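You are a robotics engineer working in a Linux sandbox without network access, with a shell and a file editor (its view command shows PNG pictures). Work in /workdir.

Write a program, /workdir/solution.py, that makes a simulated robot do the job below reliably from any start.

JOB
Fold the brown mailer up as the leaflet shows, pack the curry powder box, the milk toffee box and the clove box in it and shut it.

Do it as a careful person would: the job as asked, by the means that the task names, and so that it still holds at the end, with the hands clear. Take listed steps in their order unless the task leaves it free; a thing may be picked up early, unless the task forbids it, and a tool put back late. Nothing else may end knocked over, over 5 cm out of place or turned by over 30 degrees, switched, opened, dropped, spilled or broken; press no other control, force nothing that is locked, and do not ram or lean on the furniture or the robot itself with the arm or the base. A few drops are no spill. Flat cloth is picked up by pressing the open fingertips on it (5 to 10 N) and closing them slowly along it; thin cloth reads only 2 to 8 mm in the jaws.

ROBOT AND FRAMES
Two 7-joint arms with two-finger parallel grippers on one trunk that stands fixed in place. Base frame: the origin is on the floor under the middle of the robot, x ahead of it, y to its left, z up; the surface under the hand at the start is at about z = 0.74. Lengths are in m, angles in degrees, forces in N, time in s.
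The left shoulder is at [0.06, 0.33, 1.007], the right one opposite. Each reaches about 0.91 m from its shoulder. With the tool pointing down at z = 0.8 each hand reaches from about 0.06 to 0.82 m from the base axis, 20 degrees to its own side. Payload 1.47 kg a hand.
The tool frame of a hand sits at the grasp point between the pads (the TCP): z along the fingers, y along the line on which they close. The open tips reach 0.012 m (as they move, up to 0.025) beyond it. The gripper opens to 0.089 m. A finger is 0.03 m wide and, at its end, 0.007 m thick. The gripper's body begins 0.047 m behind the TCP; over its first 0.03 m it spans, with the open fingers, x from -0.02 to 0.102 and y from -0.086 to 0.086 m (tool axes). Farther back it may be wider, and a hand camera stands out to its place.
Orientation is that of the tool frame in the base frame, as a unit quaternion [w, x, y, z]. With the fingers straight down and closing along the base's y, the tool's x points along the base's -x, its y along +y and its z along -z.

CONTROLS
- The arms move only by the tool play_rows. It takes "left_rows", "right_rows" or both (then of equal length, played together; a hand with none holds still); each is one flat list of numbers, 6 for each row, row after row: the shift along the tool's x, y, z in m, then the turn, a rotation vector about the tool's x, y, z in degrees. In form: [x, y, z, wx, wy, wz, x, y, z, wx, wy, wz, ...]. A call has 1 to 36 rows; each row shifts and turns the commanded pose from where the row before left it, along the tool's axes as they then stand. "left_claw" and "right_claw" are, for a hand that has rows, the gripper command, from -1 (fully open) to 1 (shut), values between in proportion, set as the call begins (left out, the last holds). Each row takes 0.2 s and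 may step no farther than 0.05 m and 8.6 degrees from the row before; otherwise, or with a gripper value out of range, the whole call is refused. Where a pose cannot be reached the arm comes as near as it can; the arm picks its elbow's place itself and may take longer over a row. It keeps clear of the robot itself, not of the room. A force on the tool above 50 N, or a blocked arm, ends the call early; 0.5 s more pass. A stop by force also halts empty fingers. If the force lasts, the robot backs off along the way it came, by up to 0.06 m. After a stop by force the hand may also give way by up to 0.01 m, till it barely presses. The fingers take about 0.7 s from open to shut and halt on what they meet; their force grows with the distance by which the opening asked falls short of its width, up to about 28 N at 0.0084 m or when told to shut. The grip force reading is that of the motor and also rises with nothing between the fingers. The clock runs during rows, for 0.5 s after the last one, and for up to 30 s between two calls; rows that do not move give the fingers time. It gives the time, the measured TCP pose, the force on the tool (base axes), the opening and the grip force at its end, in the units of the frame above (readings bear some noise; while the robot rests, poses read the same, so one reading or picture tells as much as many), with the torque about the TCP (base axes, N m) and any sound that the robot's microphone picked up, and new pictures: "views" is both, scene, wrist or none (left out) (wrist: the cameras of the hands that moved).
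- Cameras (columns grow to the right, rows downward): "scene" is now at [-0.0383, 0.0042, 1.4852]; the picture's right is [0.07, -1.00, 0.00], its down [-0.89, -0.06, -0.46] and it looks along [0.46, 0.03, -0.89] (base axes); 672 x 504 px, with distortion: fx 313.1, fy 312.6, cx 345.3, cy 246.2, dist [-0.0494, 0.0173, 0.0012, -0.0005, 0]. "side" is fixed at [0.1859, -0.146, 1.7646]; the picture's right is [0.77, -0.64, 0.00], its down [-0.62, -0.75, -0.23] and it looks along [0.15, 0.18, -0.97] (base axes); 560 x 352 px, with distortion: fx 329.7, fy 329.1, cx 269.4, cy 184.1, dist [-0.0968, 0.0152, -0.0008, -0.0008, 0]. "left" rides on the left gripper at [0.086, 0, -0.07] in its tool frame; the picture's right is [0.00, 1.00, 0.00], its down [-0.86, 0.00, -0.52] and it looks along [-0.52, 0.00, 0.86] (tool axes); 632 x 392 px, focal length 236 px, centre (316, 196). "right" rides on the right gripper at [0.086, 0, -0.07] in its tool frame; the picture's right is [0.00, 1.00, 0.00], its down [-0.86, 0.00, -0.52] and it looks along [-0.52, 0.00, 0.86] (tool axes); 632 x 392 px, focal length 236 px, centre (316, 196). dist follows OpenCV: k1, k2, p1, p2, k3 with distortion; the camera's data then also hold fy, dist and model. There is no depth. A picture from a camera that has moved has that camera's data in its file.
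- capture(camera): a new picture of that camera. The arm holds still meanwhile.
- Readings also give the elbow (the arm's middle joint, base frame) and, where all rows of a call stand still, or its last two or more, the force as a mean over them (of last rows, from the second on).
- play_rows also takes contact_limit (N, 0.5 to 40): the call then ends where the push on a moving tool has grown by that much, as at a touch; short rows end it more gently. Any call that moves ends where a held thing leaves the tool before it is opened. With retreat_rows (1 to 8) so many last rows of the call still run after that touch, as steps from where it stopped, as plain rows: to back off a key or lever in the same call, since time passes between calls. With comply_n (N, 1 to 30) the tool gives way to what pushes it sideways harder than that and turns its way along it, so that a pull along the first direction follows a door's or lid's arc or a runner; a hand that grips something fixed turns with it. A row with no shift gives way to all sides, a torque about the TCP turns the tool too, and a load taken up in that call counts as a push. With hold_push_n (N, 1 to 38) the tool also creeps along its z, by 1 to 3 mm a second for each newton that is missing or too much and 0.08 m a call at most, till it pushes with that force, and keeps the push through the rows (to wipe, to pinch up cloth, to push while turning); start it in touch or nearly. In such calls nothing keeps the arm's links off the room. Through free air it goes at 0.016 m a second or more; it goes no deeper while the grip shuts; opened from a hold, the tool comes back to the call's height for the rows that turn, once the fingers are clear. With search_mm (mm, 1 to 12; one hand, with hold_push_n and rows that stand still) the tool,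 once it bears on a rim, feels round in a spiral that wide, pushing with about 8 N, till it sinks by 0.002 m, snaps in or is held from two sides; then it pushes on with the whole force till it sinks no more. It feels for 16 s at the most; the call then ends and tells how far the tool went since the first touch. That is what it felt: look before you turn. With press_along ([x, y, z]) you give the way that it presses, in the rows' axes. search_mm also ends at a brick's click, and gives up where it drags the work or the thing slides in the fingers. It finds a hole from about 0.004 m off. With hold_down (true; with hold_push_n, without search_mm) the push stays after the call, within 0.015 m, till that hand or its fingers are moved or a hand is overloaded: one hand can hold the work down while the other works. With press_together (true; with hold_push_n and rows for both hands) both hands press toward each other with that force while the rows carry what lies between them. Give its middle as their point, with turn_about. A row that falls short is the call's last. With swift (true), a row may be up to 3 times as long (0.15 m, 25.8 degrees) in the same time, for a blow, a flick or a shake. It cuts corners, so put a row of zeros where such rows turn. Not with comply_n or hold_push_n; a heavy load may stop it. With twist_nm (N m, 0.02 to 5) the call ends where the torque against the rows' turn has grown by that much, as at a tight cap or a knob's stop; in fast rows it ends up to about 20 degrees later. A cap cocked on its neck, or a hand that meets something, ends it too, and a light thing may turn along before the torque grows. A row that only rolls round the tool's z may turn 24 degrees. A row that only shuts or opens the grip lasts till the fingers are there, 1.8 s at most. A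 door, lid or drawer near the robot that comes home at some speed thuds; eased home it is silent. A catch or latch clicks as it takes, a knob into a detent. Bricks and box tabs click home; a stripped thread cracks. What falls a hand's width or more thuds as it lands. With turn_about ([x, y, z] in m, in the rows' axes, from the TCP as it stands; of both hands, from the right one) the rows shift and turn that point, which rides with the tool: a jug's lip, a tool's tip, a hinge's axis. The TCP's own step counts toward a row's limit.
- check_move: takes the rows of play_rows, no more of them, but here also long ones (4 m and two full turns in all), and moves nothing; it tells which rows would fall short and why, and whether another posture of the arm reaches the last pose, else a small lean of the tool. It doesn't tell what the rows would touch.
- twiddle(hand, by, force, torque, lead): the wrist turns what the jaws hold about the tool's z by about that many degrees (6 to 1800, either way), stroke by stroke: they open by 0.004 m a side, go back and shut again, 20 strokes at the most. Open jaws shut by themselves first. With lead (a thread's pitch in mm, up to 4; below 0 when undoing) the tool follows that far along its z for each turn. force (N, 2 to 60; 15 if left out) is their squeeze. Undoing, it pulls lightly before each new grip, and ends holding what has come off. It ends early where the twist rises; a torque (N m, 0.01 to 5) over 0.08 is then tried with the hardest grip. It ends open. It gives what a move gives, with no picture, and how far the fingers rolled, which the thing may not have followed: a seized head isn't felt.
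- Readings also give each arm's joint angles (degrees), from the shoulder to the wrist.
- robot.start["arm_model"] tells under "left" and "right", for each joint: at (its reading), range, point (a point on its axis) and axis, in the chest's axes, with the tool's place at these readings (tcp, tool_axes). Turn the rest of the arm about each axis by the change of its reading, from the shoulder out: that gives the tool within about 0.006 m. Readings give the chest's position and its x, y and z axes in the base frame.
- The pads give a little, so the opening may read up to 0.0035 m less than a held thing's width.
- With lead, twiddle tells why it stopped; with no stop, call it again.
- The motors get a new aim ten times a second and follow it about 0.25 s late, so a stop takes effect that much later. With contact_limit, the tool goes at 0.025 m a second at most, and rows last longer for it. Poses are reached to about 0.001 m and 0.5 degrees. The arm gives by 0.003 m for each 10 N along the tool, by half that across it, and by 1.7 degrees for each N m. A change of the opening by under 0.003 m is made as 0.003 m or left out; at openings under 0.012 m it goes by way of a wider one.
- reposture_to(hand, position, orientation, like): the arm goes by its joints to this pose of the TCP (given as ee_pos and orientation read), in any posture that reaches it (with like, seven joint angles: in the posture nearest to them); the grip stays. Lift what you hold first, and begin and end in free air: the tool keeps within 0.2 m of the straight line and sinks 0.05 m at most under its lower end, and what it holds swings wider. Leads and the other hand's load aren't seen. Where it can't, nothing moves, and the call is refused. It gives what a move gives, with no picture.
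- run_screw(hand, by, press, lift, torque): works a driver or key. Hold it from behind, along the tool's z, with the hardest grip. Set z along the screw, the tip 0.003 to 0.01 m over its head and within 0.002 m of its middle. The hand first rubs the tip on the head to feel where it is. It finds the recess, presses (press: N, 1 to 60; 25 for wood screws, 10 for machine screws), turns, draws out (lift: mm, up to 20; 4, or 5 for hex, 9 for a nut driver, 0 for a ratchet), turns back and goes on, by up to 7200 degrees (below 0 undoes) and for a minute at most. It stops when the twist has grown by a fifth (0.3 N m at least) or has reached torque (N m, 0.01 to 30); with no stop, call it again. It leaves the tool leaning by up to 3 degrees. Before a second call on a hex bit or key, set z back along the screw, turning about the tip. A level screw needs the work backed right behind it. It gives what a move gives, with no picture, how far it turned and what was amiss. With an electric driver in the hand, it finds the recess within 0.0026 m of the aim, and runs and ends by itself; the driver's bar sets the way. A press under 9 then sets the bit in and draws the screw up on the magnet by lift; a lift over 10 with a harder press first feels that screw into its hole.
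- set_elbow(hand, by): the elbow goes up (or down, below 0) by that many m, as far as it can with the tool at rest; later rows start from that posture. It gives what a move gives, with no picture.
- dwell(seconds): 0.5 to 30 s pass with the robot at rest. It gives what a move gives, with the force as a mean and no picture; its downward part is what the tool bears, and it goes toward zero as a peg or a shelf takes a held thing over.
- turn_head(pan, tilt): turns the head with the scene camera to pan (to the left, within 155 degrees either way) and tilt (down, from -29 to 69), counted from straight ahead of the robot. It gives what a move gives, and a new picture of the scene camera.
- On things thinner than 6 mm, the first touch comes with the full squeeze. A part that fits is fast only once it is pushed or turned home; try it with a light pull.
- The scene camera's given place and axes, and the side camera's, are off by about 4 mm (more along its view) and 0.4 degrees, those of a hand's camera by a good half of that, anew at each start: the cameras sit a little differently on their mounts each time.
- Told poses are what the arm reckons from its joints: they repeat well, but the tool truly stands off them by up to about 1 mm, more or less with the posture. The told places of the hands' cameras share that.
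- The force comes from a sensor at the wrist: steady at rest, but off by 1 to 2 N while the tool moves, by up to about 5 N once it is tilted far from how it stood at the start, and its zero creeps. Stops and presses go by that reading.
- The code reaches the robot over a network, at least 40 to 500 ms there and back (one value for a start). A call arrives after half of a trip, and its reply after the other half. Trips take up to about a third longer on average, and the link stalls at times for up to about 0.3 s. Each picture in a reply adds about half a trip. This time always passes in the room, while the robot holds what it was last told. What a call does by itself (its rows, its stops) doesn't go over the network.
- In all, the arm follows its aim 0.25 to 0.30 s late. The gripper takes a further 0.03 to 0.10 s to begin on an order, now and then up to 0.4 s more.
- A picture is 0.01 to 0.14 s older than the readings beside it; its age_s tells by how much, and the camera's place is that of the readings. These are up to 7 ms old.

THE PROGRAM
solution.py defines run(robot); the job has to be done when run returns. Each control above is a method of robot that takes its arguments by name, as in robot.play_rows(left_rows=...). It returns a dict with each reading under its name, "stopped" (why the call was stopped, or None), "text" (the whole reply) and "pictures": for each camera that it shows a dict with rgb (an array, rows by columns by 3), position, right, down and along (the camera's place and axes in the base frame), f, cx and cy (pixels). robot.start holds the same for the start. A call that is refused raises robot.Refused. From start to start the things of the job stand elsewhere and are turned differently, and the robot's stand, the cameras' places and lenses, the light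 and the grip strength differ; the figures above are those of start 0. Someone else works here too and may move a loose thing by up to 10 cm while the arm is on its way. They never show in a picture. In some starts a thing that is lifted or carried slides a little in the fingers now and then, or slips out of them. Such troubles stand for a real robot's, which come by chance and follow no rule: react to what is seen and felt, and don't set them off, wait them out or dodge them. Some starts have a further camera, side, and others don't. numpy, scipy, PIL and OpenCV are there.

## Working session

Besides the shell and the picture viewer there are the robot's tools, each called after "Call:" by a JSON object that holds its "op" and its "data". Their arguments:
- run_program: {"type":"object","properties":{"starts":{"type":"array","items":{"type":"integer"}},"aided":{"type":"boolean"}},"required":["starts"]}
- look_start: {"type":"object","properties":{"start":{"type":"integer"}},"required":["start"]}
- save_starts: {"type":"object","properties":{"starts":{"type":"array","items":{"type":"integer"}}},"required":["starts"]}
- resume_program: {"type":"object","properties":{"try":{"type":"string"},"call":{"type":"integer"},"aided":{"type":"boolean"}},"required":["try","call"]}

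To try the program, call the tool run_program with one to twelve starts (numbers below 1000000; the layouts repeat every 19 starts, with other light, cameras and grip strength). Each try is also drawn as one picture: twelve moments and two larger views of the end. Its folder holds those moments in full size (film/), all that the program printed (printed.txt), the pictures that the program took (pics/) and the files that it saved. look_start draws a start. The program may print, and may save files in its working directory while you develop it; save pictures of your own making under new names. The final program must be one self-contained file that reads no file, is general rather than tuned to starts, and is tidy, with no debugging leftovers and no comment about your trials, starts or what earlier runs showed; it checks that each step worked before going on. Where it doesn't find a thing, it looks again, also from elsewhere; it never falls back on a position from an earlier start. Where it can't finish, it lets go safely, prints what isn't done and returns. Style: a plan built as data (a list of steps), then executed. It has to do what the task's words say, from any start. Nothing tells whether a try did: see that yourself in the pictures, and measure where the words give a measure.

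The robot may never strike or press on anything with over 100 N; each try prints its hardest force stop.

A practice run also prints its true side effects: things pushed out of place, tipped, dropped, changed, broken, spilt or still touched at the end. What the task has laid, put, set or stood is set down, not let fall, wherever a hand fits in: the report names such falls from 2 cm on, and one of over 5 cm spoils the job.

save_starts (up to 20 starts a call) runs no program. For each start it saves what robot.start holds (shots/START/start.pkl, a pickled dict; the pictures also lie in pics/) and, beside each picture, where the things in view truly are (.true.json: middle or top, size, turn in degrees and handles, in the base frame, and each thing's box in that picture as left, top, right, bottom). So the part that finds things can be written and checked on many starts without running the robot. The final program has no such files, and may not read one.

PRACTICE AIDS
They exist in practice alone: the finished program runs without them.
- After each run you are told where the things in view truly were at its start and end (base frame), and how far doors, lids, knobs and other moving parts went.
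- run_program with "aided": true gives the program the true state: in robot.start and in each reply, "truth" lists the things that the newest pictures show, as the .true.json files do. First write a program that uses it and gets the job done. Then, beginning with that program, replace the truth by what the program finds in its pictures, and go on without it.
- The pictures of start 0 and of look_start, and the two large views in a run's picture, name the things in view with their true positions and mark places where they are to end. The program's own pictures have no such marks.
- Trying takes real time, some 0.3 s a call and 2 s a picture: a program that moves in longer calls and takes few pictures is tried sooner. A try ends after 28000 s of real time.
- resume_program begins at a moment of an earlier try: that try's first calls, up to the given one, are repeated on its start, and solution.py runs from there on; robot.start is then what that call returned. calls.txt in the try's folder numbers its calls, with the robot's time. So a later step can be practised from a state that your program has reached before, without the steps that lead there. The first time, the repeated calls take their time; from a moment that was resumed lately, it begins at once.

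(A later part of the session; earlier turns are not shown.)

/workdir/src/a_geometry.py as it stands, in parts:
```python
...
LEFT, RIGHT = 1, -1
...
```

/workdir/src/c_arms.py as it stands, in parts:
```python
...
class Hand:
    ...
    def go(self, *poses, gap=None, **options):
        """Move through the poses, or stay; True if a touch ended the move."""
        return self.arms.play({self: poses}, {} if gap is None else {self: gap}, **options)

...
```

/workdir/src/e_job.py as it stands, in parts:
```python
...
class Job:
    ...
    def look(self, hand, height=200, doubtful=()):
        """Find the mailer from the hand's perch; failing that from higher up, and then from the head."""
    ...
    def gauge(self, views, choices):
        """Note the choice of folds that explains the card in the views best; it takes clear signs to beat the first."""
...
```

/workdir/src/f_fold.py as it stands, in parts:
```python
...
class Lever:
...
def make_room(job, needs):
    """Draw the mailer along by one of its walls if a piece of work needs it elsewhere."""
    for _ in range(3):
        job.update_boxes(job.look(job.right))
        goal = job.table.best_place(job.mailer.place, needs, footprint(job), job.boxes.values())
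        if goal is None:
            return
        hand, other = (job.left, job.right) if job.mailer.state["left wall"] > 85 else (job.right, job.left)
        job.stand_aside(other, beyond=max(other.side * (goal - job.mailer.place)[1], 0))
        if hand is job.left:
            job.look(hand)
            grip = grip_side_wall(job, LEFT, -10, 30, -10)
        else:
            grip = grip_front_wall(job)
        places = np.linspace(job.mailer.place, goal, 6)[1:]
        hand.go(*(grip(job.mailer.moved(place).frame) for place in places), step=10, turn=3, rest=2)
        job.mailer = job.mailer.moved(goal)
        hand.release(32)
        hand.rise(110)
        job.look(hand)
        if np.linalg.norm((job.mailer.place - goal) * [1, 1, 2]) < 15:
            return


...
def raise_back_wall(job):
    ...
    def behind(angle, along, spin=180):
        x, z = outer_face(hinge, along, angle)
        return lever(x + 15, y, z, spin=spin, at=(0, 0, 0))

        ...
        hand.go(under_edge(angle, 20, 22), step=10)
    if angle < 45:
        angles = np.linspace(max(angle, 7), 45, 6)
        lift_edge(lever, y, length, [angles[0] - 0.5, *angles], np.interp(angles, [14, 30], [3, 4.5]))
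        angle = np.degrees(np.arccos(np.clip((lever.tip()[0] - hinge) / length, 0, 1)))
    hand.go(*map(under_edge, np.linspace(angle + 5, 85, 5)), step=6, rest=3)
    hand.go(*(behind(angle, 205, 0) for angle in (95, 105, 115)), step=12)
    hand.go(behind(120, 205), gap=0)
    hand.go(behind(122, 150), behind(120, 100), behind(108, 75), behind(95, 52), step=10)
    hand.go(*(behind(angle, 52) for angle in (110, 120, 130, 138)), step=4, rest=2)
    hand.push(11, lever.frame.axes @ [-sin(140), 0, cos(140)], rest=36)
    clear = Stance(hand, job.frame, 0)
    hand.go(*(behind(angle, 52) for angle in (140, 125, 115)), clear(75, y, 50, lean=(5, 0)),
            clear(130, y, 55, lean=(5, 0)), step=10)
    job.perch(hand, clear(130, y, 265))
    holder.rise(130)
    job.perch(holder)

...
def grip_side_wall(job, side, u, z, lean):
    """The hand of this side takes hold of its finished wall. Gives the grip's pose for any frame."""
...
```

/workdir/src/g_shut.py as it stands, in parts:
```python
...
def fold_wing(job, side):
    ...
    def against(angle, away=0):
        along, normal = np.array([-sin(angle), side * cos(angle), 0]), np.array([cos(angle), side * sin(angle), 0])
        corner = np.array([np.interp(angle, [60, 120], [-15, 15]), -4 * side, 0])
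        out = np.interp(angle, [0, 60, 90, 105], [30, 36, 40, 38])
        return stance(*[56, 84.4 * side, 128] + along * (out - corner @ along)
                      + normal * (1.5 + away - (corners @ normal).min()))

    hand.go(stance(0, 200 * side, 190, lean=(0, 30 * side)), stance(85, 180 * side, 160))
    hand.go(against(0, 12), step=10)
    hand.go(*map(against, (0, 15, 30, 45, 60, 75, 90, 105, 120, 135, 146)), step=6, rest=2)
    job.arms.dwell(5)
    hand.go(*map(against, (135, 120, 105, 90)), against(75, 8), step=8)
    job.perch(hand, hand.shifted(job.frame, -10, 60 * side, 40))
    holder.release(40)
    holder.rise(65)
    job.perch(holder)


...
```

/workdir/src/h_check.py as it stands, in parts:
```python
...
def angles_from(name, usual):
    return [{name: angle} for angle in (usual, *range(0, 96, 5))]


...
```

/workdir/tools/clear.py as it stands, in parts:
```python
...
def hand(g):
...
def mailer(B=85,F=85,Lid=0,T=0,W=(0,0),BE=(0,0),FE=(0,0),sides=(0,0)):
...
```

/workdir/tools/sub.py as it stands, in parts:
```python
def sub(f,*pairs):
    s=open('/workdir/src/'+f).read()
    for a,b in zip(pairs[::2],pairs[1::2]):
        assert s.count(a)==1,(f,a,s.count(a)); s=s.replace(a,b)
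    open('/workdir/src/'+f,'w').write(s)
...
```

```bash
cd /workdir && cat src/h_check.py src/i_plan.py src/b_vision.py; cat dev/hook.py dev/drive.py
```

```text
# ---------------------------------------------------------------- checks

def survey_made(job):
    return job.table is not None


def angles_from(name, usual):
    return [{name: angle} for angle in (usual, *range(0, 96, 5))]


def front_wall_stands(job):
    job.note({"front wall": 84})
    job.gauge([job.look(job.right, doubtful=["front wall"])], angles_from("front wall", 84))
    return job.mailer.state["front wall"] >= 65


def back_wall_stands(job):
    job.note({"back wall": 78})
    job.gauge([job.look(job.right, doubtful=["back wall"])],
              [wall | {"lid": lid} for lid in (0, 12, 24) for wall in angles_from("back wall", 78)])
    return job.mailer.state["back wall"] >= 70


def ears_in(job, side):
    hand = job.hands[side]
    ears = [f"{hand.name} {end} ear" for end in ("back", "front")]
    job.note(dict.fromkeys(ears, 80))
    job.gauge([job.look(hand, doubtful=ears)], angles_from("back wall", job.mailer.state["back wall"]))
    hand.go(Stance(hand, job.frame, -90 * side)(0, 156 * side, 150), gap=88.9, rest=1)
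    view = job.view(hand)
    job.perch(hand)
    for ear in ears:
        job.gauge([view], angles_from(ear, 80))
    return all(job.mailer.state[ear] >= EAR_IN for ear in ears)


def side_wall_locked(job, side):
    """A side wall stays upright only when its tabs are in the floor."""
    hand = job.hands[side]
    parts = [f"{hand.name} {part}" for part in ("wall", "ridge", "lining")]
    choices = [(90, 90, 90)] + [(wall, *curl) for wall in range(0, 76, 5) for curl in ((0, 0), (40, 15), (50, 55))]
    job.note(dict.fromkeys(parts, 90))
    job.gauge([job.look(hand, doubtful=parts)], [dict(zip(parts, angles)) for angles in choices])
    if job.mailer.state[parts[0]] < 90:
        return False
    job.note({f"{hand.name} back ear": 90, f"{hand.name} front ear": 90, "front wall": 89, "back wall": 89})
    return True


def box_inside(job, name):
    hand = job.right
    job.look(hand)
    hand.go(Stance(hand, job.frame, 180)(0, -150, 200), Stance(hand, job.frame, 180, (-16, 0))(5, 0, 170), gap=88.9)
    view = job.view(hand)
    job.perch(hand)
    pixels = view.project(job.frame.to_base([(u, v, 20) for u in range(-54, 55, 2) for v in range(-86, 87, 2)]))
    colours = np.column_stack([sample(view.warmth, pixels), sample(view.green, pixels)])
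    alike = np.all(colours == np.clip(colours, *BOXES[name].shaded), 1) & (sample(view.light, pixels) > -2.2)
    if 4 * alike.sum() > 400:
        job.packed.append(name)
    return name in job.packed


def lid_part_folded(job, name, usual, least):
    job.note({name: usual})
    views = [job.look(hand, HIGH, doubtful=[name]) for hand in job.hands.values()]
    job.gauge(views, angles_from(name, usual))
    return job.mailer.state[name] >= least


def lid_shut(job):
    views = [job.look(hand, HIGH, doubtful=["lid"]) for hand in job.hands.values()]
    ajar = [{"lid": lid, "flap": flap} for lid in range(0, 84, 4) for flap in (60, 75)]
    job.gauge(views, [dict.fromkeys(job.mailer.family(["lid"]), 90)] + ajar)
    return job.mailer.state["lid"] == 90
# ---------------------------------------------------------------- the plan

def on_right(zones):
    return [Zone(zone.u, (-zone.v[1], -zone.v[0]), zone.height) for zone in zones]


EAR_ZONES = [Zone((-110, 110), (92, 205), 3), Zone((-130, 125), (92, 245), 35), Zone((-170, 155), (92, 272), 65),
             Zone((-110, 150), (250, 298), 100)]
WALL_ZONES = [Zone((-42, 42), (220, 265), 3), Zone((-82, 82), (200, 280), 35), Zone((-60, 60), (220, 345), 65),
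              Zone((-50, 50), (345, 382), 100)]
WING_ZONES = [Zone((-90, 125), (96, 260), 100), Zone((0, 145), (260, 355), 150)]
GRIP_REACH = [Reach(LEFT, -10, 92, 250, 600)]
BACK_WALL_ROOM = Needs(75, [Zone((281, 320), (-75, 5), 3), Zone((250, 335), (-115, 45), 35),
                            Zone((281, 365), (-100, 30), 100), Zone((-75, 55), (-250, -224), 35),
                            Zone((-32, 12), (-300, -250), 35)],
                       [Reach(LEFT, -20, 150, 170, 600), Reach(LEFT, 314, -35, 0, 678)])
EAR_ROOM = Needs(90, EAR_ZONES + on_right(EAR_ZONES), [Reach(LEFT, -87, 220, 232, 600), Reach(LEFT, -87, 150, 228, 600)])
LEFT_WALL_ROOM = Needs(90, WALL_ZONES + [Zone((120, 225), (-200, -20), 150)],
                       GRIP_REACH + [Reach(LEFT, 0, 160, 250, 600), Reach(RIGHT, 165, -55, 0, 725)])
RIGHT_WALL_ROOM = Needs(90, on_right(WALL_ZONES), GRIP_REACH)
PACKING_ROOM = Needs(90, [Zone((-100, 150), (-170, -92), 3)], GRIP_REACH)
LID_ROOM = Needs(90, WING_ZONES + on_right(WING_ZONES) + [Zone((57, 230), (-100, 20), 150)],
                 GRIP_REACH + [Reach(LEFT, -65, 100, 275, 600), Reach(RIGHT, 52, -35, 0, 635)])

# The room that a step needs is made first. `elbows` names the postures of the left and the right arm.
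# `act` and `check` are a function with its arguments after the job.
Step = namedtuple("Step", "name room elbows act check")
PLAN = [
    Step("find the blank and the boxes", None, (), (survey,), (survey_made,)),
    Step("raise the front wall", None, ("up", "in"), (raise_front_wall,), (front_wall_stands,)),
    Step("raise the back wall", BACK_WALL_ROOM, ("up", "in"), (raise_back_wall,), (back_wall_stands,)),
    Step("fold the right ears in", EAR_ROOM, ("out", "in"), (fold_ears, RIGHT), (ears_in, RIGHT)),
    Step("fold the left ears in", EAR_ROOM, ("out", "in"), (fold_ears, LEFT), (ears_in, LEFT)),
    Step("fold and lock the left wall", LEFT_WALL_ROOM, ("out", "in"), (fold_left_wall,), (side_wall_locked, LEFT)),
    Step("fold and lock the right wall", RIGHT_WALL_ROOM, ("out", "in"), (fold_right_wall,), (side_wall_locked, RIGHT)),
    *(Step(f"pack the {name}", PACKING_ROOM, ("out", "out"), (pack, name, v), (box_inside, name))
      for name, v in zip(BOXES, (54, -54, 0))),
    *(Step(f"fold the {name} wing in", LID_ROOM, ("out", "out"), (fold_wing, side),
           (lid_part_folded, f"{name} wing", 85, 75)) for side, name in SIDE_NAME.items()),
    Step("fold the flap", LID_ROOM, ("out", "out"), (fold_flap,), (lid_part_folded, "flap", 64, 50)),
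    Step("shut the lid", LID_ROOM, ("out", "out"), (shut_lid,), (lid_shut,)),
]
TRIES = 3


def attempt(job, what, function, *arguments):
    """Gives what the function gives; after a snag it frees the hands and gives None."""
    troubles = (Snag, job.robot.Refused)
    try:
        return function(job, *arguments)
    except troubles as trouble:
        print(f"{what}: {trouble}")
    for _ in range(TRIES):
        try:
            return job.let_go()
        except troubles as trouble:
            print(f"letting go: {trouble}")


def carry_out(job, step):
    for hand, elbow in zip((job.left, job.right), step.elbows):
        hand.posture = POSTURES[hand.side][elbow]
    for _ in range(TRIES):
        if step.room:
            attempt(job, f"making room to {step.name}", make_room, step.room)
        attempt(job, step.name, *step.act)
        verdicts = (attempt(job, f"checking after: {step.name}", *step.check) for _ in range(2))
        if next((verdict for verdict in verdicts if verdict is not None), False):
            return True
    return False


def run(robot):
    job = Job(robot)
    for index, step in enumerate(PLAN):
        if not carry_out(job, step):
            print("Not done:", "; ".join(later.name for later in PLAN[index:]))
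            return
    print("The mailer is folded, packed and shut.")
# ---------------------------------------------------------------- vision

def ramp(values, low, high):
    return np.clip((values - low) / (high - low), 0, 1)


def level_grid(middle, span, cell):
    """Points a cell apart that reach span from the middle along x and y."""
    size = int(span / cell)
    return middle + cell * np.moveaxis(np.mgrid[-size:size + 1, -size:size + 1, 0:1][..., 0], 0, -1)


def sample(image, pixels, outside=0.0):
    return ndimage.map_coordinates(image, [pixels[..., 1], pixels[..., 0]], order=1, cval=outside)


class Camera:
    """What is learnt of one camera: how it sits on its mount, and the table's colour in its pictures."""

    def __init__(self):
        self.mount, self.table = np.zeros(6), None


class View:
    """One picture. Its colours are logarithms, taken relative to the table's colour."""

    def __init__(self, picture, camera, around):
        self.camera, self.lens = camera, picture
        self.place = 1000 * np.array(picture["position"], float)
        self.axes = np.array([picture[key] for key in ("right", "down", "along")], float)
        rgb = picture["rgb"].astype(np.float32)
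        self.shape = rgb.shape[:2]
        red, green, blue = np.moveaxis(np.log(cv2.GaussianBlur(rgb, (0, 0), 0.9) + 4), 2, 0)
        colours = np.array([red - blue, green - (red + blue) / 2, (red + green + blue) / 3])
        camera.table = self.table_colour(colours, around)
        self.warmth, self.green, self.light = colours - camera.table[:, None, None]
        self.balanced = cv2.GaussianBlur(rgb, (0, 0), 0.6) + 4
        self.balanced /= np.exp([camera.table[0] / 2, camera.table[1], -camera.table[0] / 2])
        self.lit = ramp(self.light, -1.35, -1.1)
        self.card = (ramp(self.warmth, 0.18, 0.36) * ramp(self.warmth, 0.95, 0.75)
                     * ramp(abs(self.green), 0.14, 0.08) * self.lit)

    def table_colour(self, colours, around):
        spots = level_grid(around + [100, 0, 0], 280, 6).reshape(-1, 3)
        found = np.array([sample(plane, self.project(spots), np.nan) for plane in colours]).T
        found = found[np.isfinite(found[:, 0])]
        colour = self.camera.table
        if len(found) > 100:
            found = found[found[:, 2] > np.median(found[:, 2]) - 0.4]
            colour = np.percentile(found[:, :2], 20, 0) if colour is None else colour
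            for width in (0.12, 0.08, 0.05):
                alike = found[abs(found[:, 0] - colour[0]) < width]
                colour = np.median(alike, 0) if len(alike) > 100 else colour
        if colour is None or len(colour) < 3:
            raise Snag("no table is in view")
        return colour

    def project(self, points, mount=None):
        mount = self.camera.mount if mount is None else mount
        turn = Rotation.from_rotvec(mount[3:], degrees=True).as_matrix()
        local = ((points - self.place) @ self.axes.T - mount[:3]) @ turn
        depth = np.maximum(local[..., 2], 5)
        x, y = local[..., 0] / depth, local[..., 1] / depth
        if self.lens.get("dist") is not None:
            k1, k2, p1, p2, k3 = self.lens["dist"]
            r2 = np.minimum(x * x + y * y, 3)
            gain = 1 + r2 * (k1 + r2 * (k2 + r2 * k3))
            x, y = (x * gain + 2 * p1 * x * y + p2 * (r2 + 2 * x * x),
                    y * gain + 2 * p2 * x * y + p1 * (r2 + 2 * y * y))
        return np.stack([self.lens["f"] * x + self.lens["cx"],
                         self.lens.get("fy", self.lens["f"]) * y + self.lens["cy"]], -1)

    def shows(self, body):
        pixels = self.project(np.concatenate(list(body.corners().values())))
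        return np.all((pixels > 0) & (pixels < self.shape[::-1]))

    def silhouette(self, body, leave_out=()):
        mask = np.zeros(self.shape, np.float32)
        for name, corners in body.corners().items():
            if name not in leave_out:
                pixels = np.clip(self.project(corners), -4000, 4000)
                cv2.fillConvexPoly(mask, cv2.convexHull(np.round(16 * pixels).astype(np.int32)), 1, shift=4)
        return mask

    def contour(self, body, leave_out=()):
        """The rim points that bound the body in this picture: which, on which face, where, and their normals."""
        wanted = [index for index, name in enumerate(body.panels) if name not in leave_out]
        mask, every = self.silhouette(body), np.flatnonzero(np.isin(body.rim[:, 0], wanted))
        under, top = (self.project(body.rim_points(every, face)) for face in (-0.5, 0.5))
        along = self.project(body.rim_points(every, 0.5, ahead=1)) - top
        size = np.linalg.norm(along, axis=1)
        normal = np.column_stack([along[:, 1], -along[:, 0]]) / np.maximum(size, 1e-9)[:, None]
        every, under, top, size = (np.concatenate([part, part]) for part in (every, under, top, size))
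        normal = np.concatenate([normal, -normal])
        on_top = np.sum((top - under) * normal, 1) > 0
        pixels = np.where(on_top[:, None], top, under)
        keep = (size > 0.15) & np.all((pixels > 6) & (pixels < np.array(self.shape[::-1]) - 7), 1)
        for out in (2, 4):
            keep &= sample(mask, pixels + out * normal) < 0.3
        return every[keep], on_top[keep] - 0.5, pixels[keep], normal[keep]

    def edges(self, colour, contrast, pixels, normal, reach):
        """How far along each normal the colour ends, and whether it does so within reach."""
        steps = np.arange(-reach - 2.5, reach + 2.6, 0.5)
        line = pixels[:, None] + steps[:, None] * normal[:, None]
        inside, lit, level = (sample(image, line) for image in (colour, self.lit, contrast))
        fall = (level[:, :-2] - level[:, 2:])[:, 3:-3]
        ends = (inside[:, :-10] - inside[:, 10:] > 0.45) & (lit[:, 10:] > 0.5)
        ends &= (fall[:, 1:-1] >= fall[:, :-2]) & (fall[:, 1:-1] >= fall[:, 2:])
        score = ends * fall[:, 1:-1] / (1 + (steps[5:-5] / reach) ** 2)
        row, best = np.arange(len(pixels)), score.argmax(1)
        before, peak, after = (fall[row, best + k] for k in range(3))
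        fine = 0.25 * (after - before) / np.maximum(2 * peak - before - after, 1e-6)
        return steps[5:-5][best] + np.clip(fine, -0.25, 0.25), score[row, best] > 0

    def card_colour(self):
        return self.card, self.balanced[..., 0] - self.balanced[..., 2]


Fit = namedtuple("Fit", "body support doubt")


def fit(body, views, spread, colour=View.card_colour, camera=None, slack=1.2, leave_out=()):
    """Pull the body's outline on to the edges in the views.

    spread names the parts of the state that may change, and by about how much. Where a camera is
    given, its mount is fitted too. Gives the body, the share of its outline that the pictures bear
    out, and the doubt left in each part.
    """
    keys, count = list(spread), len(spread)
    scale = np.array(list(spread.values()) + ([3, 3, 3, 0.3, 0.3, 0.3] if camera else []), float)
    start = np.array([body.state[key] for key in keys] + ([0] * 6 if camera else []), float)
    values = start.copy()
    colours = [colour(view) for view in views]

    def posed(trial):
        return body.changed(dict(zip(keys, trial))), trial[count:] if camera else None

    for reach in slack * np.array([8, 5, 3.5, 2.5, 1.7, 1.7]) // 0.5 * 0.5:
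        slopes, misses, expected = [], [], 0
        current = posed(values)[0]
        for view, (inside, contrast) in zip(views, colours):
            picks, face, pixels, normal = view.contour(current, leave_out)
            if not len(picks):
                continue
            miss, found = view.edges(inside, contrast, pixels, normal, reach)
            expected += np.sum(sample(view.lit, pixels + 3 * normal) > 0.5)
            columns = []
            for nudge in 0.05 * np.eye(len(values)):
                trial, mount = posed(values + nudge)
                shift = view.project(trial.rim_points(picks, face), mount) - pixels
                columns.append(np.sum(shift * normal, 1) / 0.05)
            slopes.append(np.array(columns).T[found])
            misses.append(miss[found])
        if sum(map(len, misses)) < 12:
            return Fit(body, 0.0, dict(spread))
        slopes, misses, step = np.concatenate(slopes), np.concatenate(misses), np.zeros(len(values))
        for width in np.array([1, 0.6, 0.3, 0.3]) * reach:
            weight = 0.5 / (1 + ((misses - slopes @ step) / width) ** 2) ** 2
            sureness = slopes.T @ (weight[:, None] * slopes) + np.diag(scale ** -2)
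            step = np.linalg.solve(sureness, slopes.T @ (weight * misses) + (start - values) / scale ** 2)
        values = values + step
        if camera:
            camera.mount = values[count:]
    support = np.sum(abs(misses - slopes @ step) < slack) / max(expected, 1)
    return Fit(posed(values)[0], support, dict(zip(keys, np.sqrt(np.diag(np.linalg.inv(sureness))))))


def search(body, view, middle, span, yaws):
    """The place within span of middle where the mailer's silhouette covers card, with none around it."""
    cell, half = 4, 320
    near, wide = level_grid(middle, half, cell), level_grid(middle, half + span, cell)
    ground = sample(view.card, view.project(wide))
    tall, best = body.above(80), (-1, body)
    for yaw in yaws:
        trial = body.changed({"x": middle[0], "y": middle[1], "yaw": yaw})
        low, whole = (sample(view.silhouette(trial, names), view.project(near)) for names in (tall, ()))
        ring = cv2.dilate(low, np.ones((11, 11))) * (1 - cv2.dilate(whole, np.ones((3, 3))))
        score = cv2.matchTemplate(ground, low / max(low.sum(), 1) - ring / max(ring.sum(), 1), cv2.TM_CCORR)
        spot = np.unravel_index(score.argmax(), score.shape)
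        x, y = wide[spot][:2] + half
        if score[spot] > best[0]:
            best = (score[spot], trial.changed({"x": x, "y": y}))
    return best


# A box's size; the way its colour points (from warm to green) and how far it does where pale and where full;
# and the least and the most warmth and green that it shows in the shade of the tray.
Kind = namedtuple("Kind", "length width height hue pale full shaded")
BOXES = {
    "curry powder box": Kind(85, 40, 20, 14, 0.27, 0.8, ((1.25, 0.25), (9, 9))),
    "milk toffee box": Kind(80, 42, 18, -44, 0.17, 0.33, ((0.3, -9), (0.85, -0.18))),
    "clove box": Kind(72, 36, 18, 70, 0.09, 0.25, ((0.1, 0.25), (0.6, 9))),
}


def box_colour(name, view, mailer):
    """The pixels of a box's colour: the full ones, and pale ones that join them outside the mailer."""
    kind = BOXES[name]
    along = view.warmth * cos(kind.hue) + view.green * sin(kind.hue)
    across = view.green * cos(kind.hue) - view.warmth * sin(kind.hue)
    alike = (abs(across) < 0.07 + 0.14 * along) & (view.light > -1.6)
    full = ndimage.binary_opening(alike & (along > kind.full), np.ones((2, 2)))
    outside = cv2.dilate(view.silhouette(mailer), np.ones((5, 5))) == 0
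    return ndimage.binary_propagation(full, mask=full | alike & (along > kind.pale) & outside)


def find_box(name, view, mailer, middle, span):
    """The box of this name within span of middle (a point on what it lies on), or None."""
    kind, cell, tinted = BOXES[name], 2, box_colour(name, view, mailer)
    labels, _ = ndimage.label(cv2.dilate(tinted.astype(np.uint8), np.ones((3, 3))))
    blobs = np.zeros(view.shape, np.float32)
    for index in np.flatnonzero(np.bincount(labels[tinted], minlength=1) > 25):
        pixels = np.argwhere(tinted & (labels == index))[:, ::-1].astype(np.int32)
        cv2.fillConvexPoly(blobs, cv2.convexHull(pixels), 1)
    blobs = cv2.GaussianBlur(blobs, (0, 0), 0.8)
    grid = level_grid(middle + [0, 0, kind.height / 2], span, cell)
    labels, count = ndimage.label(sample(blobs, view.project(grid)) > 0.5)
    outline = mirrored([(-kind.length / 2, kind.width / 2), (kind.length / 2, kind.width / 2)])
    box, best = Body({"box": Panel(None, (0, 0), 0, outline)}, kind.height, middle[2]), Fit(None, 0.5, {})
    for index in range(1, count + 1):
        (x, y), sides, yaw = cv2.minAreaRect(grid[labels == index][:, :2].astype(np.float32))
        if abs(max(sides) - kind.length - 10) < 30 and abs(min(sides) - kind.width - 10) < 30:
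            guess = box.changed({"x": x, "y": y, "yaw": yaw + 90 * (sides[0] < sides[1])})
            found = fit(guess, [view], {"x": 15, "y": 15, "yaw": 20}, lambda _: (blobs, blobs), slack=2.5)
            if view.shows(found.body):
                best = max(best, found, key=lambda trial: trial.support)
    return best.body




# ---- dev hook
import pickle, sys, time
np.set_printoptions(suppress=True,linewidth=200,precision=1)
LOG=open('log.txt','w')
def log(*a): LOG.write(' '.join(map(str,a))+'\n'); LOG.flush()
SHORT={'back wall':'B','front wall':'F','lid':'Lid','tuck flap':'T'}
def short(n):
    n=n.replace('brown mailer ','')
    if n in SHORT: return SHORT[n]
    w=n.split(); return w[0][0]+{'back ear':'BE','front ear':'FE','outer wall':'O','inner wall':'I','wall top':'Top','lid wing':'W'}[' '.join(w[1:])]
def true_pose(T):
    m=T['brown mailer']; O=np.array(m['centre'][:2])*1000; yaw=m['yaw']+90
    K={'left outer wall':(0,95.8),'right outer wall':(0,-95.8),'back wall':(56.5,0),'front wall':(-56.5,0)}
    a=[(0,0)]; q=[O]
    for k,v in K.items():
        if 'brown mailer '+k in T: a.append(v); q.append(np.array(T['brown mailer '+k]['pivot'][:2])*1000)
    a=np.array(a)@[1,1j]; q=np.array(q)@[1,1j]
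    if len(a)>2:
        w=np.degrees(np.angle(np.sum((q-q.mean())*np.conj(a-a.mean())))); yaw=(yaw+w)/2
        o=np.mean(q-a*np.exp(1j*np.radians(yaw))); O=o.real,o.imag
    return np.array([*O,yaw])
xyz=lambda b:np.array([b.state[k] for k in('x','y','yaw')])
class Spy:
    def __init__(s,r,n=0): s.r=r; s.start=r.start; s.Refused=r.Refused; s.n=n; s.truth={t['name']:t for t in r.start.get('truth',[])}; s.job=None; s.track=[]
    def __getattr__(s,name):
        def call(**k):
            rep=getattr(s.r,name)(**k); s.n+=1
            if rep.get('truth'): s.truth={t['name']:t for t in rep['truth']}
            f=sys._getframe(1); who=[]
            while f and len(who)<2:
                if f.f_code.co_name not in('play','go','push','call','bear_down','rise','dwell','spied','release'): who.append(f'{f.f_code.co_name}')
                f=f.f_back
            if name in('play_rows','dwell') and s.job and k.get('seconds',1):
                A=s.job.arms; old=A.reply; A.reply=rep; fr=s.job.mailer.frame; txt=''
                for h in A.hands.values():
                    if h.name+'_rows' in k or name=='dwell' and np.linalg.norm(h.force(fr))<15 and h.tip(fr)[2]<190:
                        e=h.measured()-h.aim; txt+=f" {h.name[0]}{h.tip(fr)} F{h.force(fr)}"
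                        if h.name+'_claw' in k: txt+=f' g{h.opening():.1f}'
                        J=np.array(rep[h.name+'_joint angles'])
                        if not rep['stopped'] and 'hold_push_n' not in k and (np.linalg.norm(e[:3])>7 or np.linalg.norm(e[3:])>2.5) and name!='dwell' and sys._getframe(4).f_code.co_name not in('rise','release'): txt+=f" ERR{np.round(e).astype(int)} J{np.round(J).astype(int)}"
                        s.track.append((s.n,who[0],h.name,h.measured(),h.opening(),J,np.array(rep[h.name+'_elbow']),xyz(s.job.mailer)))
                    elif np.linalg.norm(h.force(fr))>6: txt+=f" ({h.force(fr)[2]:.0f})"
                A.reply=old; st=rep['stopped']
                log(s.n,who[0],' '.join(txt.replace('[ ','[').split()).replace('[ ','['),('TOUCH' if 'as much as' in st else 'HELD' if 'held thing' in st else 'STOP '+st[:90]) if st else '',rep.get('heard') or '')
            for c,p in (rep.get('pictures') or {}).items():
                pickle.dump(dict(p={k:v for k,v in p.items() if k!='rgb'},truth=s.truth,who=who,state=s.job.mailer.state if s.job else None),open(f'cap_{s.n:03d}_{c}.pkl','wb'))
            return rep
        return call
    def angles(s): return ' '.join(f"{short(n)}={t['now']+0:.0f}" for n,t in sorted(s.truth.items()) if 'now' in t and 'mailer' in n and abs(t['now'])>1)
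    def error(s,b): return xyz(b)-true_pose(s.truth) if 'brown mailer' in s.truth else None
import base64, zlib, traceback
RESUME=None; UNTIL=99
#RESUME_HERE
_locate=Job.locate; _fitted=Job.fitted; _best=Table.best_place; _gauge=Job.gauge; _paths=Arms.paths; _choose=choose_grasp
def print(*a): log('!!',*[str(x)[:170] for x in a], '@',SPY.n, ' '.join(f'{f.name}:{f.lineno}' for f in traceback.extract_tb(sys.exc_info()[2])[1:5]))
def fitted(self,*a):
    f=_fitted(self,*a); self.lastfit=f; return f
Job.fitted=fitted
def spied(self,hand,doubtful=()):
    try: r=_locate(self,hand,doubtful)
    finally:
        f=self.lastfit; log('   >>',self.robot.n,hand.name[0],f.body.place,'err',self.robot.error(f.body),'sup %.2f'%f.support,np.array([f.doubt[k] for k in('x','y','yaw')]),self.robot.angles())
    return r
Job.locate=spied
def gauge(self,views,choices):
    _gauge(self,views,choices); log('   GAUGE',{k:self.mailer.state[k] for k in choices[0]},self.robot.angles())
Job.gauge=gauge
def best(self,now,needs,fp,boxes):
    g=_best(self,now,needs,fp,boxes); p=np.array([now if g is None else g]); br=self.box_room(boxes)
    log('   PLACE',now,'->',g,'crowding',self.crowding(p,fp,br),self.crowding(p,needs.zones,br),'depth',self.depth(p)); return g
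Table.best_place=best
def choose_grasp(job,name):
    h=_choose(job,name); t=job.robot.truth.get(name); b=job.boxes[name]
    log('   GRASP',name,np.array(h),b.place,'err',t and np.array([*(b.place[:2]-1000*np.array(t['centre'][:2])),wrapped(b.place[2]-t['yaw'],180)])); return h
def paths(goals,*a):
    r=_paths(goals,*a)
    for h,p in r.items(): SPY.rows.append((SPY.step,SPY.n,h.name,np.array(p),max(h.gap,h.opening()),xyz(SPY.job.mailer)))
    return r
Arms.paths=staticmethod(paths)
def snapshot(job):
    t=job.table and dict(job.table.__dict__,grid=job.table.grid[[0,-1]][:,[0,-1]].mean((0,1)),room={k:np.packbits(v<0) for k,v in job.table.room.items()})
    return dict(state=job.mailer.state,table=t,boxes={k:(b.state,box_size(b)) for k,b in job.boxes.items()},packed=job.packed,head=job.head.__dict__,hands={s:(h.camera.__dict__,h.aim,h.gap) for s,h in job.hands.items()})
def restore(job,d):
    job.mailer.state=d['state']; job.packed=d['packed']; job.head.__dict__=d['head']
    if d['table']:
        T=job.table=Table.__new__(Table); T.__dict__=d['table']; T.grid=level_grid(T.grid,600,T.CELL); n=len(T.grid)
        T.room={k:T.distances(np.unpackbits(v)[:n*n].reshape(n,n)>0) for k,v in T.room.items()}
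    for k,(st,q) in d['boxes'].items():
        b=Body({"box":Panel(None,(0,0),0,mirrored([(-q[0]/2,q[1]/2),(q[0]/2,q[1]/2)]))},q[2],0); b.state=st; job.boxes[k]=b
    for s,(c,aim,gap) in d['hands'].items(): h=job.hands[s]; h.camera.__dict__=c; h.aim=aim; h.gap=gap; h.resync()
def run(robot):
    global SPY
    SPY=robot=Spy(robot); job=Job(robot); robot.job=job; robot.rows=[]; first=0
    if RESUME:
        d=pickle.loads(zlib.decompress(base64.b64decode(RESUME))); restore(job,d); first=d['step']; robot.n=d['n']
    try:
        for i,step in list(enumerate(PLAN))[first:UNTIL]:
            open(f'state_{i:02d}.z','wb').write(zlib.compress(pickle.dumps(snapshot(job)|dict(step=i,n=robot.n)))); robot.step=i
            log('==',i,step.name,'n',robot.n,'t %.0f'%job.arms.reply['t'])
            if not carry_out(job,step): log('== GAVE UP',robot.angles()); break
        else: log('== END',robot.angles())
    except Exception as e:
        log('== FAILED',traceback.format_exc()[-700:]); robot.capture(camera='scene'); log(robot.angles())
    pickle.dump(robot.track,open('track.pkl','wb')); pickle.dump(robot.rows,open('rows.pkl','wb'))
```

```bash
cd /workdir && cat src/a_geometry.py; cat /tmp/g1.py /tmp/g2.py; cat tools/sub.py tools/r.sh
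```

```text
"""Fold a card mailer, pack three small boxes in it and shut it.

Lengths are in mm and angles in degrees. The mailer's frame lies under the middle of its floor:
u points to the lid, v to the left and z up from the table. A side is +1 (left) or -1 (right).
"""
import contextlib
import copy
from collections import namedtuple

import cv2
import numpy as np
from scipy import ndimage
from scipy.spatial.transform import Rotation

LEFT, RIGHT = 1, -1
SIDE_NAME = {LEFT: "left", RIGHT: "right"}


class Snag(Exception):
    """A step met something that it did not expect."""


# ---------------------------------------------------------------- geometry

def sin(angle):
    return np.sin(np.radians(angle))


def cos(angle):
    return np.cos(np.radians(angle))


def about_z(angle):
    return np.array([[cos(angle), -sin(angle), 0], [sin(angle), cos(angle), 0], [0, 0, 1]])


def wrapped(angle, period=360):
    return (angle + period / 2) % period - period / 2


class Frame:
    """Level axes on the table."""

    def __init__(self, x, y, z, yaw):
        self.origin, self.yaw, self.axes = np.array([x, y, z], float), yaw, about_z(yaw)

    def turned(self, angle):
        return Frame(*self.origin, self.yaw + angle)

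    def to_base(self, points):
        return self.origin + np.asarray(points, float) @ self.axes.T

    def from_base(self, points):
        return (np.asarray(points, float) - self.origin) @ self.axes


# A flat piece hinged on its parent at `hinge`; the outline's first axis points away from the hinge.
Panel = namedtuple("Panel", "parent hinge heading outline")


def mirrored(half):
    return half + [(a, -b) for a, b in reversed(half)]


def mailer_panels():
    panels = {
        "floor": Panel(None, (0, 0), 0, mirrored([(-56.5, 95.8), (56.5, 95.8)])),
        "front wall": Panel("floor", (-56.5, 0), 180, mirrored([(0, 92.4), (60.5, 92.4), (60.5, 10), (52, 4)])),
        "back wall": Panel("floor", (56.5, 0), 0, mirrored([(0, 92.4), (60.9, 92.4)])),
        "lid": Panel("back wall", (60.9, 0), 0, mirrored([(0, 84.4), (109.6, 84.4)])),
        "flap": Panel("lid", (109.6, 0), 0, mirrored([(0, 80), (35, 80), (45, 77), (51.5, 70), (54, 61)])),
    }
    ear = [(0, 2.5), (52, 2.5), (52, 42), (27, 56), (0, 58)]
    wing = [(0, 2), (10, 5), (20, 10), (30, 18), (40, 30), (52, 51), (52, 84), (0, 102)]
    lining = mirrored([(0, 53), (58, 50.5), (58, 40), (60.5, 38), (60.5, 21), (58, 19)])
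    for side, name in SIDE_NAME.items():
        for part, parent, sign, offset, outline in (("back ear", "back wall", side, 92.4, ear),
                                                    ("front ear", "front wall", -side, 92.4, ear),
                                                    ("wing", "lid", side, 84.4, wing)):
            panels[f"{name} {part}"] = Panel(parent, (0, sign * offset), 90 * sign,
                                             [(a, -sign * b) for a, b in outline])
        panels[f"{name} wall"] = Panel("floor", (0, side * 95.8), 90 * side, mirrored([(0, 58), (60.9, 58)]))
        panels[f"{name} ridge"] = Panel(f"{name} wall", (60.9, 0), 0, mirrored([(0, 53.5), (7, 53.5)]))
        panels[f"{name} lining"] = Panel(f"{name} ridge", (7, 0), 0, lining)
    return panels


class Body:
    """A thing of hinged panels; `state` holds its place and the angle of each fold."""

    def __init__(self, panels, thickness, z):
        self.panels, self.thickness = panels, thickness
        self.state = dict.fromkeys(panels, 0.0) | {"x": 0.0, "y": 0.0, "z": z, "yaw": 0.0}
        rim = []
        for index, panel in enumerate(panels.values()):
            corners = np.array(panel.outline, float)
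            for a, b in zip(corners, np.roll(corners, -1, 0)):
                length = np.linalg.norm(b - a)
                count = int(length / 4)
                rim += [[index, *(a + (b - a) * (k + 0.5) / count), *((b - a) / length)] for k in range(count)]
        self.rim = np.array(rim)

    def changed(self, changes):
        other = copy.copy(self)
        other.state = self.state | changes
        return other

    @property
    def place(self):
        return np.array([self.state[key] for key in ("x", "y", "yaw")])

    def moved(self, place):
        return self.changed(dict(zip(("x", "y", "yaw"), place)))

    @property
    def frame(self):
        return Frame(*(self.state[key] for key in ("x", "y", "z", "yaw")))

    def placements(self):
        """The axes and the origin of each panel's middle plane, in the base frame."""
        frame, placed = self.frame, {}
        for name, panel in self.panels.items():
            axes, origin = placed[panel.parent] if panel.parent else (
                frame.axes, frame.to_base([0, 0, self.thickness / 2]))
            c, s = cos(self.state[name]), sin(self.state[name])
            placed[name] = (axes @ about_z(panel.heading) @ [[c, 0, -s], [0, 1, 0], [s, 0, c]],
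                            origin + axes[:, :2] @ panel.hinge)
        return placed

    def corners(self):
        """The corners of both faces of each panel."""
        return {name: np.concatenate([origin + self.panels[name].outline @ axes[:, :2].T
                                      + axes[:, 2] * face * self.thickness for face in (-0.5, 0.5)])
                for name, (axes, origin) in self.placements().items()}

    def above(self, height):
        """The panels that reach higher than this."""
        return [name for name, corners in self.corners().items() if corners[:, 2].max() > self.state["z"] + height]

    def family(self, names):
        """These panels and all that hang on them."""
        members = []
        for name, panel in self.panels.items():
            if name in names or panel.parent in members:
                members.append(name)
        return members

    def rim_points(self, picks, face, ahead=0):
        """Points on the panels' edges; face is -0.5 for the underside and 0.5 for the top."""
        axes, origins = (np.array(part) for part in zip(*self.placements().values()))
        rim = self.rim[picks]
        panel = rim[:, 0].astype(int)
        local = np.column_stack([rim[:, 1:3] + ahead * rim[:, 3:], np.ones(len(rim)) * face * self.thickness])
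        return origins[panel] + np.einsum("nij,nj->ni", axes[panel], local)


import os; os.chdir('/workdir'); exec(open('tools/caps.py').read())
import zlib
def views_of(run,ns):
    st=pickle.loads(zlib.decompress(open(f'runs/{run}/state_02.z','rb').read())); cams={}
    for s,n in((1,'left'),(-1,'right')): c=cams[n]=Camera(); c.__dict__=dict(st['hands'][s][0])
    out=[]
    for d in caps(run):
        if d['cam']!='scene' and ns(d):
            b=Body(mailer_panels(),CARD,740); b.state=dict(d['state']); b=b.moved(true_pose(d['truth'])) if 'brown mailer' in d['truth'] else b
            out.append((d,View(d['p'],cams[d['cam']],b.frame.origin),b))
    return out
if __name__=='__main__':
    ims=[]
    for d,v,b in views_of('058_start11',lambda d:d['n'] in(572,574)):
        im=d['p']['rgb'][...,::-1].copy(); m=np.dstack([v.card*255]*3).astype(np.uint8)
        for f,col in((15,(0,0,255)),(64,(0,255,0))):
            c,_=cv2.findContours((v.silhouette(b.changed({'flap':f}))>.5).astype(np.uint8),cv2.RETR_EXTERNAL,cv2.CHAIN_APPROX_NONE); cv2.drawContours(m,c,-1,col,1)
        ims.append(np.hstack([im,m]))
    cv2.imwrite('/tmp/a.png',np.vstack(ims))
exec(open('/tmp/g1.py').read().split("if __name__")[0])
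ims=[]
for d,v,b in views_of('058_start12',lambda d:d['n'] in(337,339)):
    im=d['p']['rgb'][...,::-1].copy(); m=np.dstack([box_colour('curry powder box',v,b)*255]*3).astype(np.uint8)
    print(v.camera.table, find_box('curry powder box',v,b,np.array([601,-200,740.]),150))
    ims.append(np.hstack([im,m]))
cv2.imwrite('/tmp/a.png',np.vstack(ims))
def sub(f,*pairs):
    s=open('/workdir/src/'+f).read()
    for a,b in zip(pairs[::2],pairs[1::2]):
        assert s.count(a)==1,(f,a,s.count(a)); s=s.replace(a,b)
    open('/workdir/src/'+f,'w').write(s)
def cut(f,a,b,new=''):
    s=open('/workdir/src/'+f).read(); assert s.count(a)==1,(a,s.count(a)); i=s.index(a); j=s.index(b,i+1) if b else len(s)
    open('/workdir/src/'+f,'w').write(s[:i]+new+s[j:])
# usage: r.sh run start step [until] : build solution.py that resumes at this step of that run
cd /workdir; python3 - "$@" <<'PY'
import sys,glob,base64,zlib,pickle,os,re
run=[r for r in glob.glob(f'runs/{int(sys.argv[1]):03d}_*') if re.search(r'start%s(\D|$)'%sys.argv[2],r)][0]; z=open(f'{run}/state_{int(sys.argv[3]):02d}.z','rb').read()
src=''.join(open(f).read() for f in sorted(glob.glob('src/*.py'))+['dev/hook.py','dev/drive.py'])
until=sys.argv[4] if len(sys.argv)>4 else '99'
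src=src.replace('#RESUME_HERE',f"RESUME='{base64.b64encode(z).decode()}'; UNTIL={until}")
open('solution.py','w').write(src); compile(src,'s','exec')
print('try',os.path.basename(run),'call',pickle.loads(zlib.decompress(z))['n'],len(z))
PY
```

```bash
cd /workdir && cat > /tmp/e1.py <<'EOF'
exec(open('tools/sub.py').read())
# 1 wings
sub('g_shut.py','(0, 15, 30, 45, 60, 75, 90, 105, 120, 135, 146)), step=6, rest=2)','(0, 15, 30, 45, 60, 75, 90, 105, 120, 135, 146, 157)), step=6, rest=2)',
 'hand.go(*map(against, (135, 120, 105, 90)), against(75, 8), step=8)','hand.go(*map(against, (146, 135, 120, 105, 90)), against(75, 8), step=8)')
sub('i_plan.py','f"{name} wing", 85, 75)','f"{name} wing", 90, 85)')
# 2 make_room grip
sub('f_fold.py','grip = grip_side_wall(job, LEFT, -10, 30, -10)','''u, lean = (-30, -14) if job.mailer.state["left wing"] else (-10, -10)
            grip = grip_side_wall(job, LEFT, u, 30, lean)''')
# 3 gauge
sub('h_check.py','''    job.gauge([job.look(job.right, doubtful=["back wall"])],
              [wall | {"lid": lid} for lid in (0, 12, 24) for wall in angles_from("back wall", 78)])
''','''    job.gauge([job.look(job.right, doubtful=["back wall"])], angles_from("back wall", 78))
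''')
# 4 back wall
sub('f_fold.py','''    hand.go(behind(122, 150), behind(120, 100), behind(108, 75), behind(95, 52), step=10)
    hand.go(*(behind(angle, 52) for angle in (110, 120, 130, 138)), step=4, rest=2)''','''    hand.go(behind(122, 150), behind(120, 100), behind(80, 85), behind(75, 52), step=10)
    hand.go(*(behind(angle, 52) for angle in (95, 110, 120, 130, 138)), step=4, rest=2)''')
EOF
python3 /tmp/e1.py; python3 /tmp/g2.py; grep -n "elbow" src/*.py | cut -c1-150; cat tools/j.py
```

```text
[0.1 0.1 5. ] <__main__.Body object at 0x7f06113e01a0>
[0.1 0.1 5. ] None
src/c_arms.py:3:# Postures in which the arms work clear of their joints' limits, named by where the elbow is.
src/c_arms.py:97:        """Lower the left elbow: with it on top, wrist and shoulder are nearly straight and a push is unsteady."""
src/c_arms.py:98:        excess = self.reading("elbow")[2] - self.arms.reply["chest position"][2] - 0.145
src/c_arms.py:100:            self.arms.call("set_elbow", hand=self.name, by=-excess)
src/f_fold.py:82:    job.arms.call("set_elbow", hand=holder.name, by=0.1)
src/i_plan.py:25:# The room that a step needs is made first. `elbows` names the postures of the left and the right arm.
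src/i_plan.py:27:Step = namedtuple("Step", "name room elbows act check")
src/i_plan.py:61:    for hand, elbow in zip((job.left, job.right), step.elbows):
src/i_plan.py:62:        hand.posture = POSTURES[hand.side][elbow]
import pickle,sys,numpy as np
np.set_printoptions(suppress=True,linewidth=200,precision=0)
T=pickle.load(open(f'/workdir/runs/{sys.argv[1]}/track.pkl','rb')); a,b=int(sys.argv[3]),int(sys.argv[4])
for n,who,h,p,g,J,e,m in T:
    if h[0]==sys.argv[2] and a<=n<=b: print(n,who[:10],np.round(p).astype(int),'J',np.round(J).astype(int),'e',np.round(e*1000).astype(int))
```

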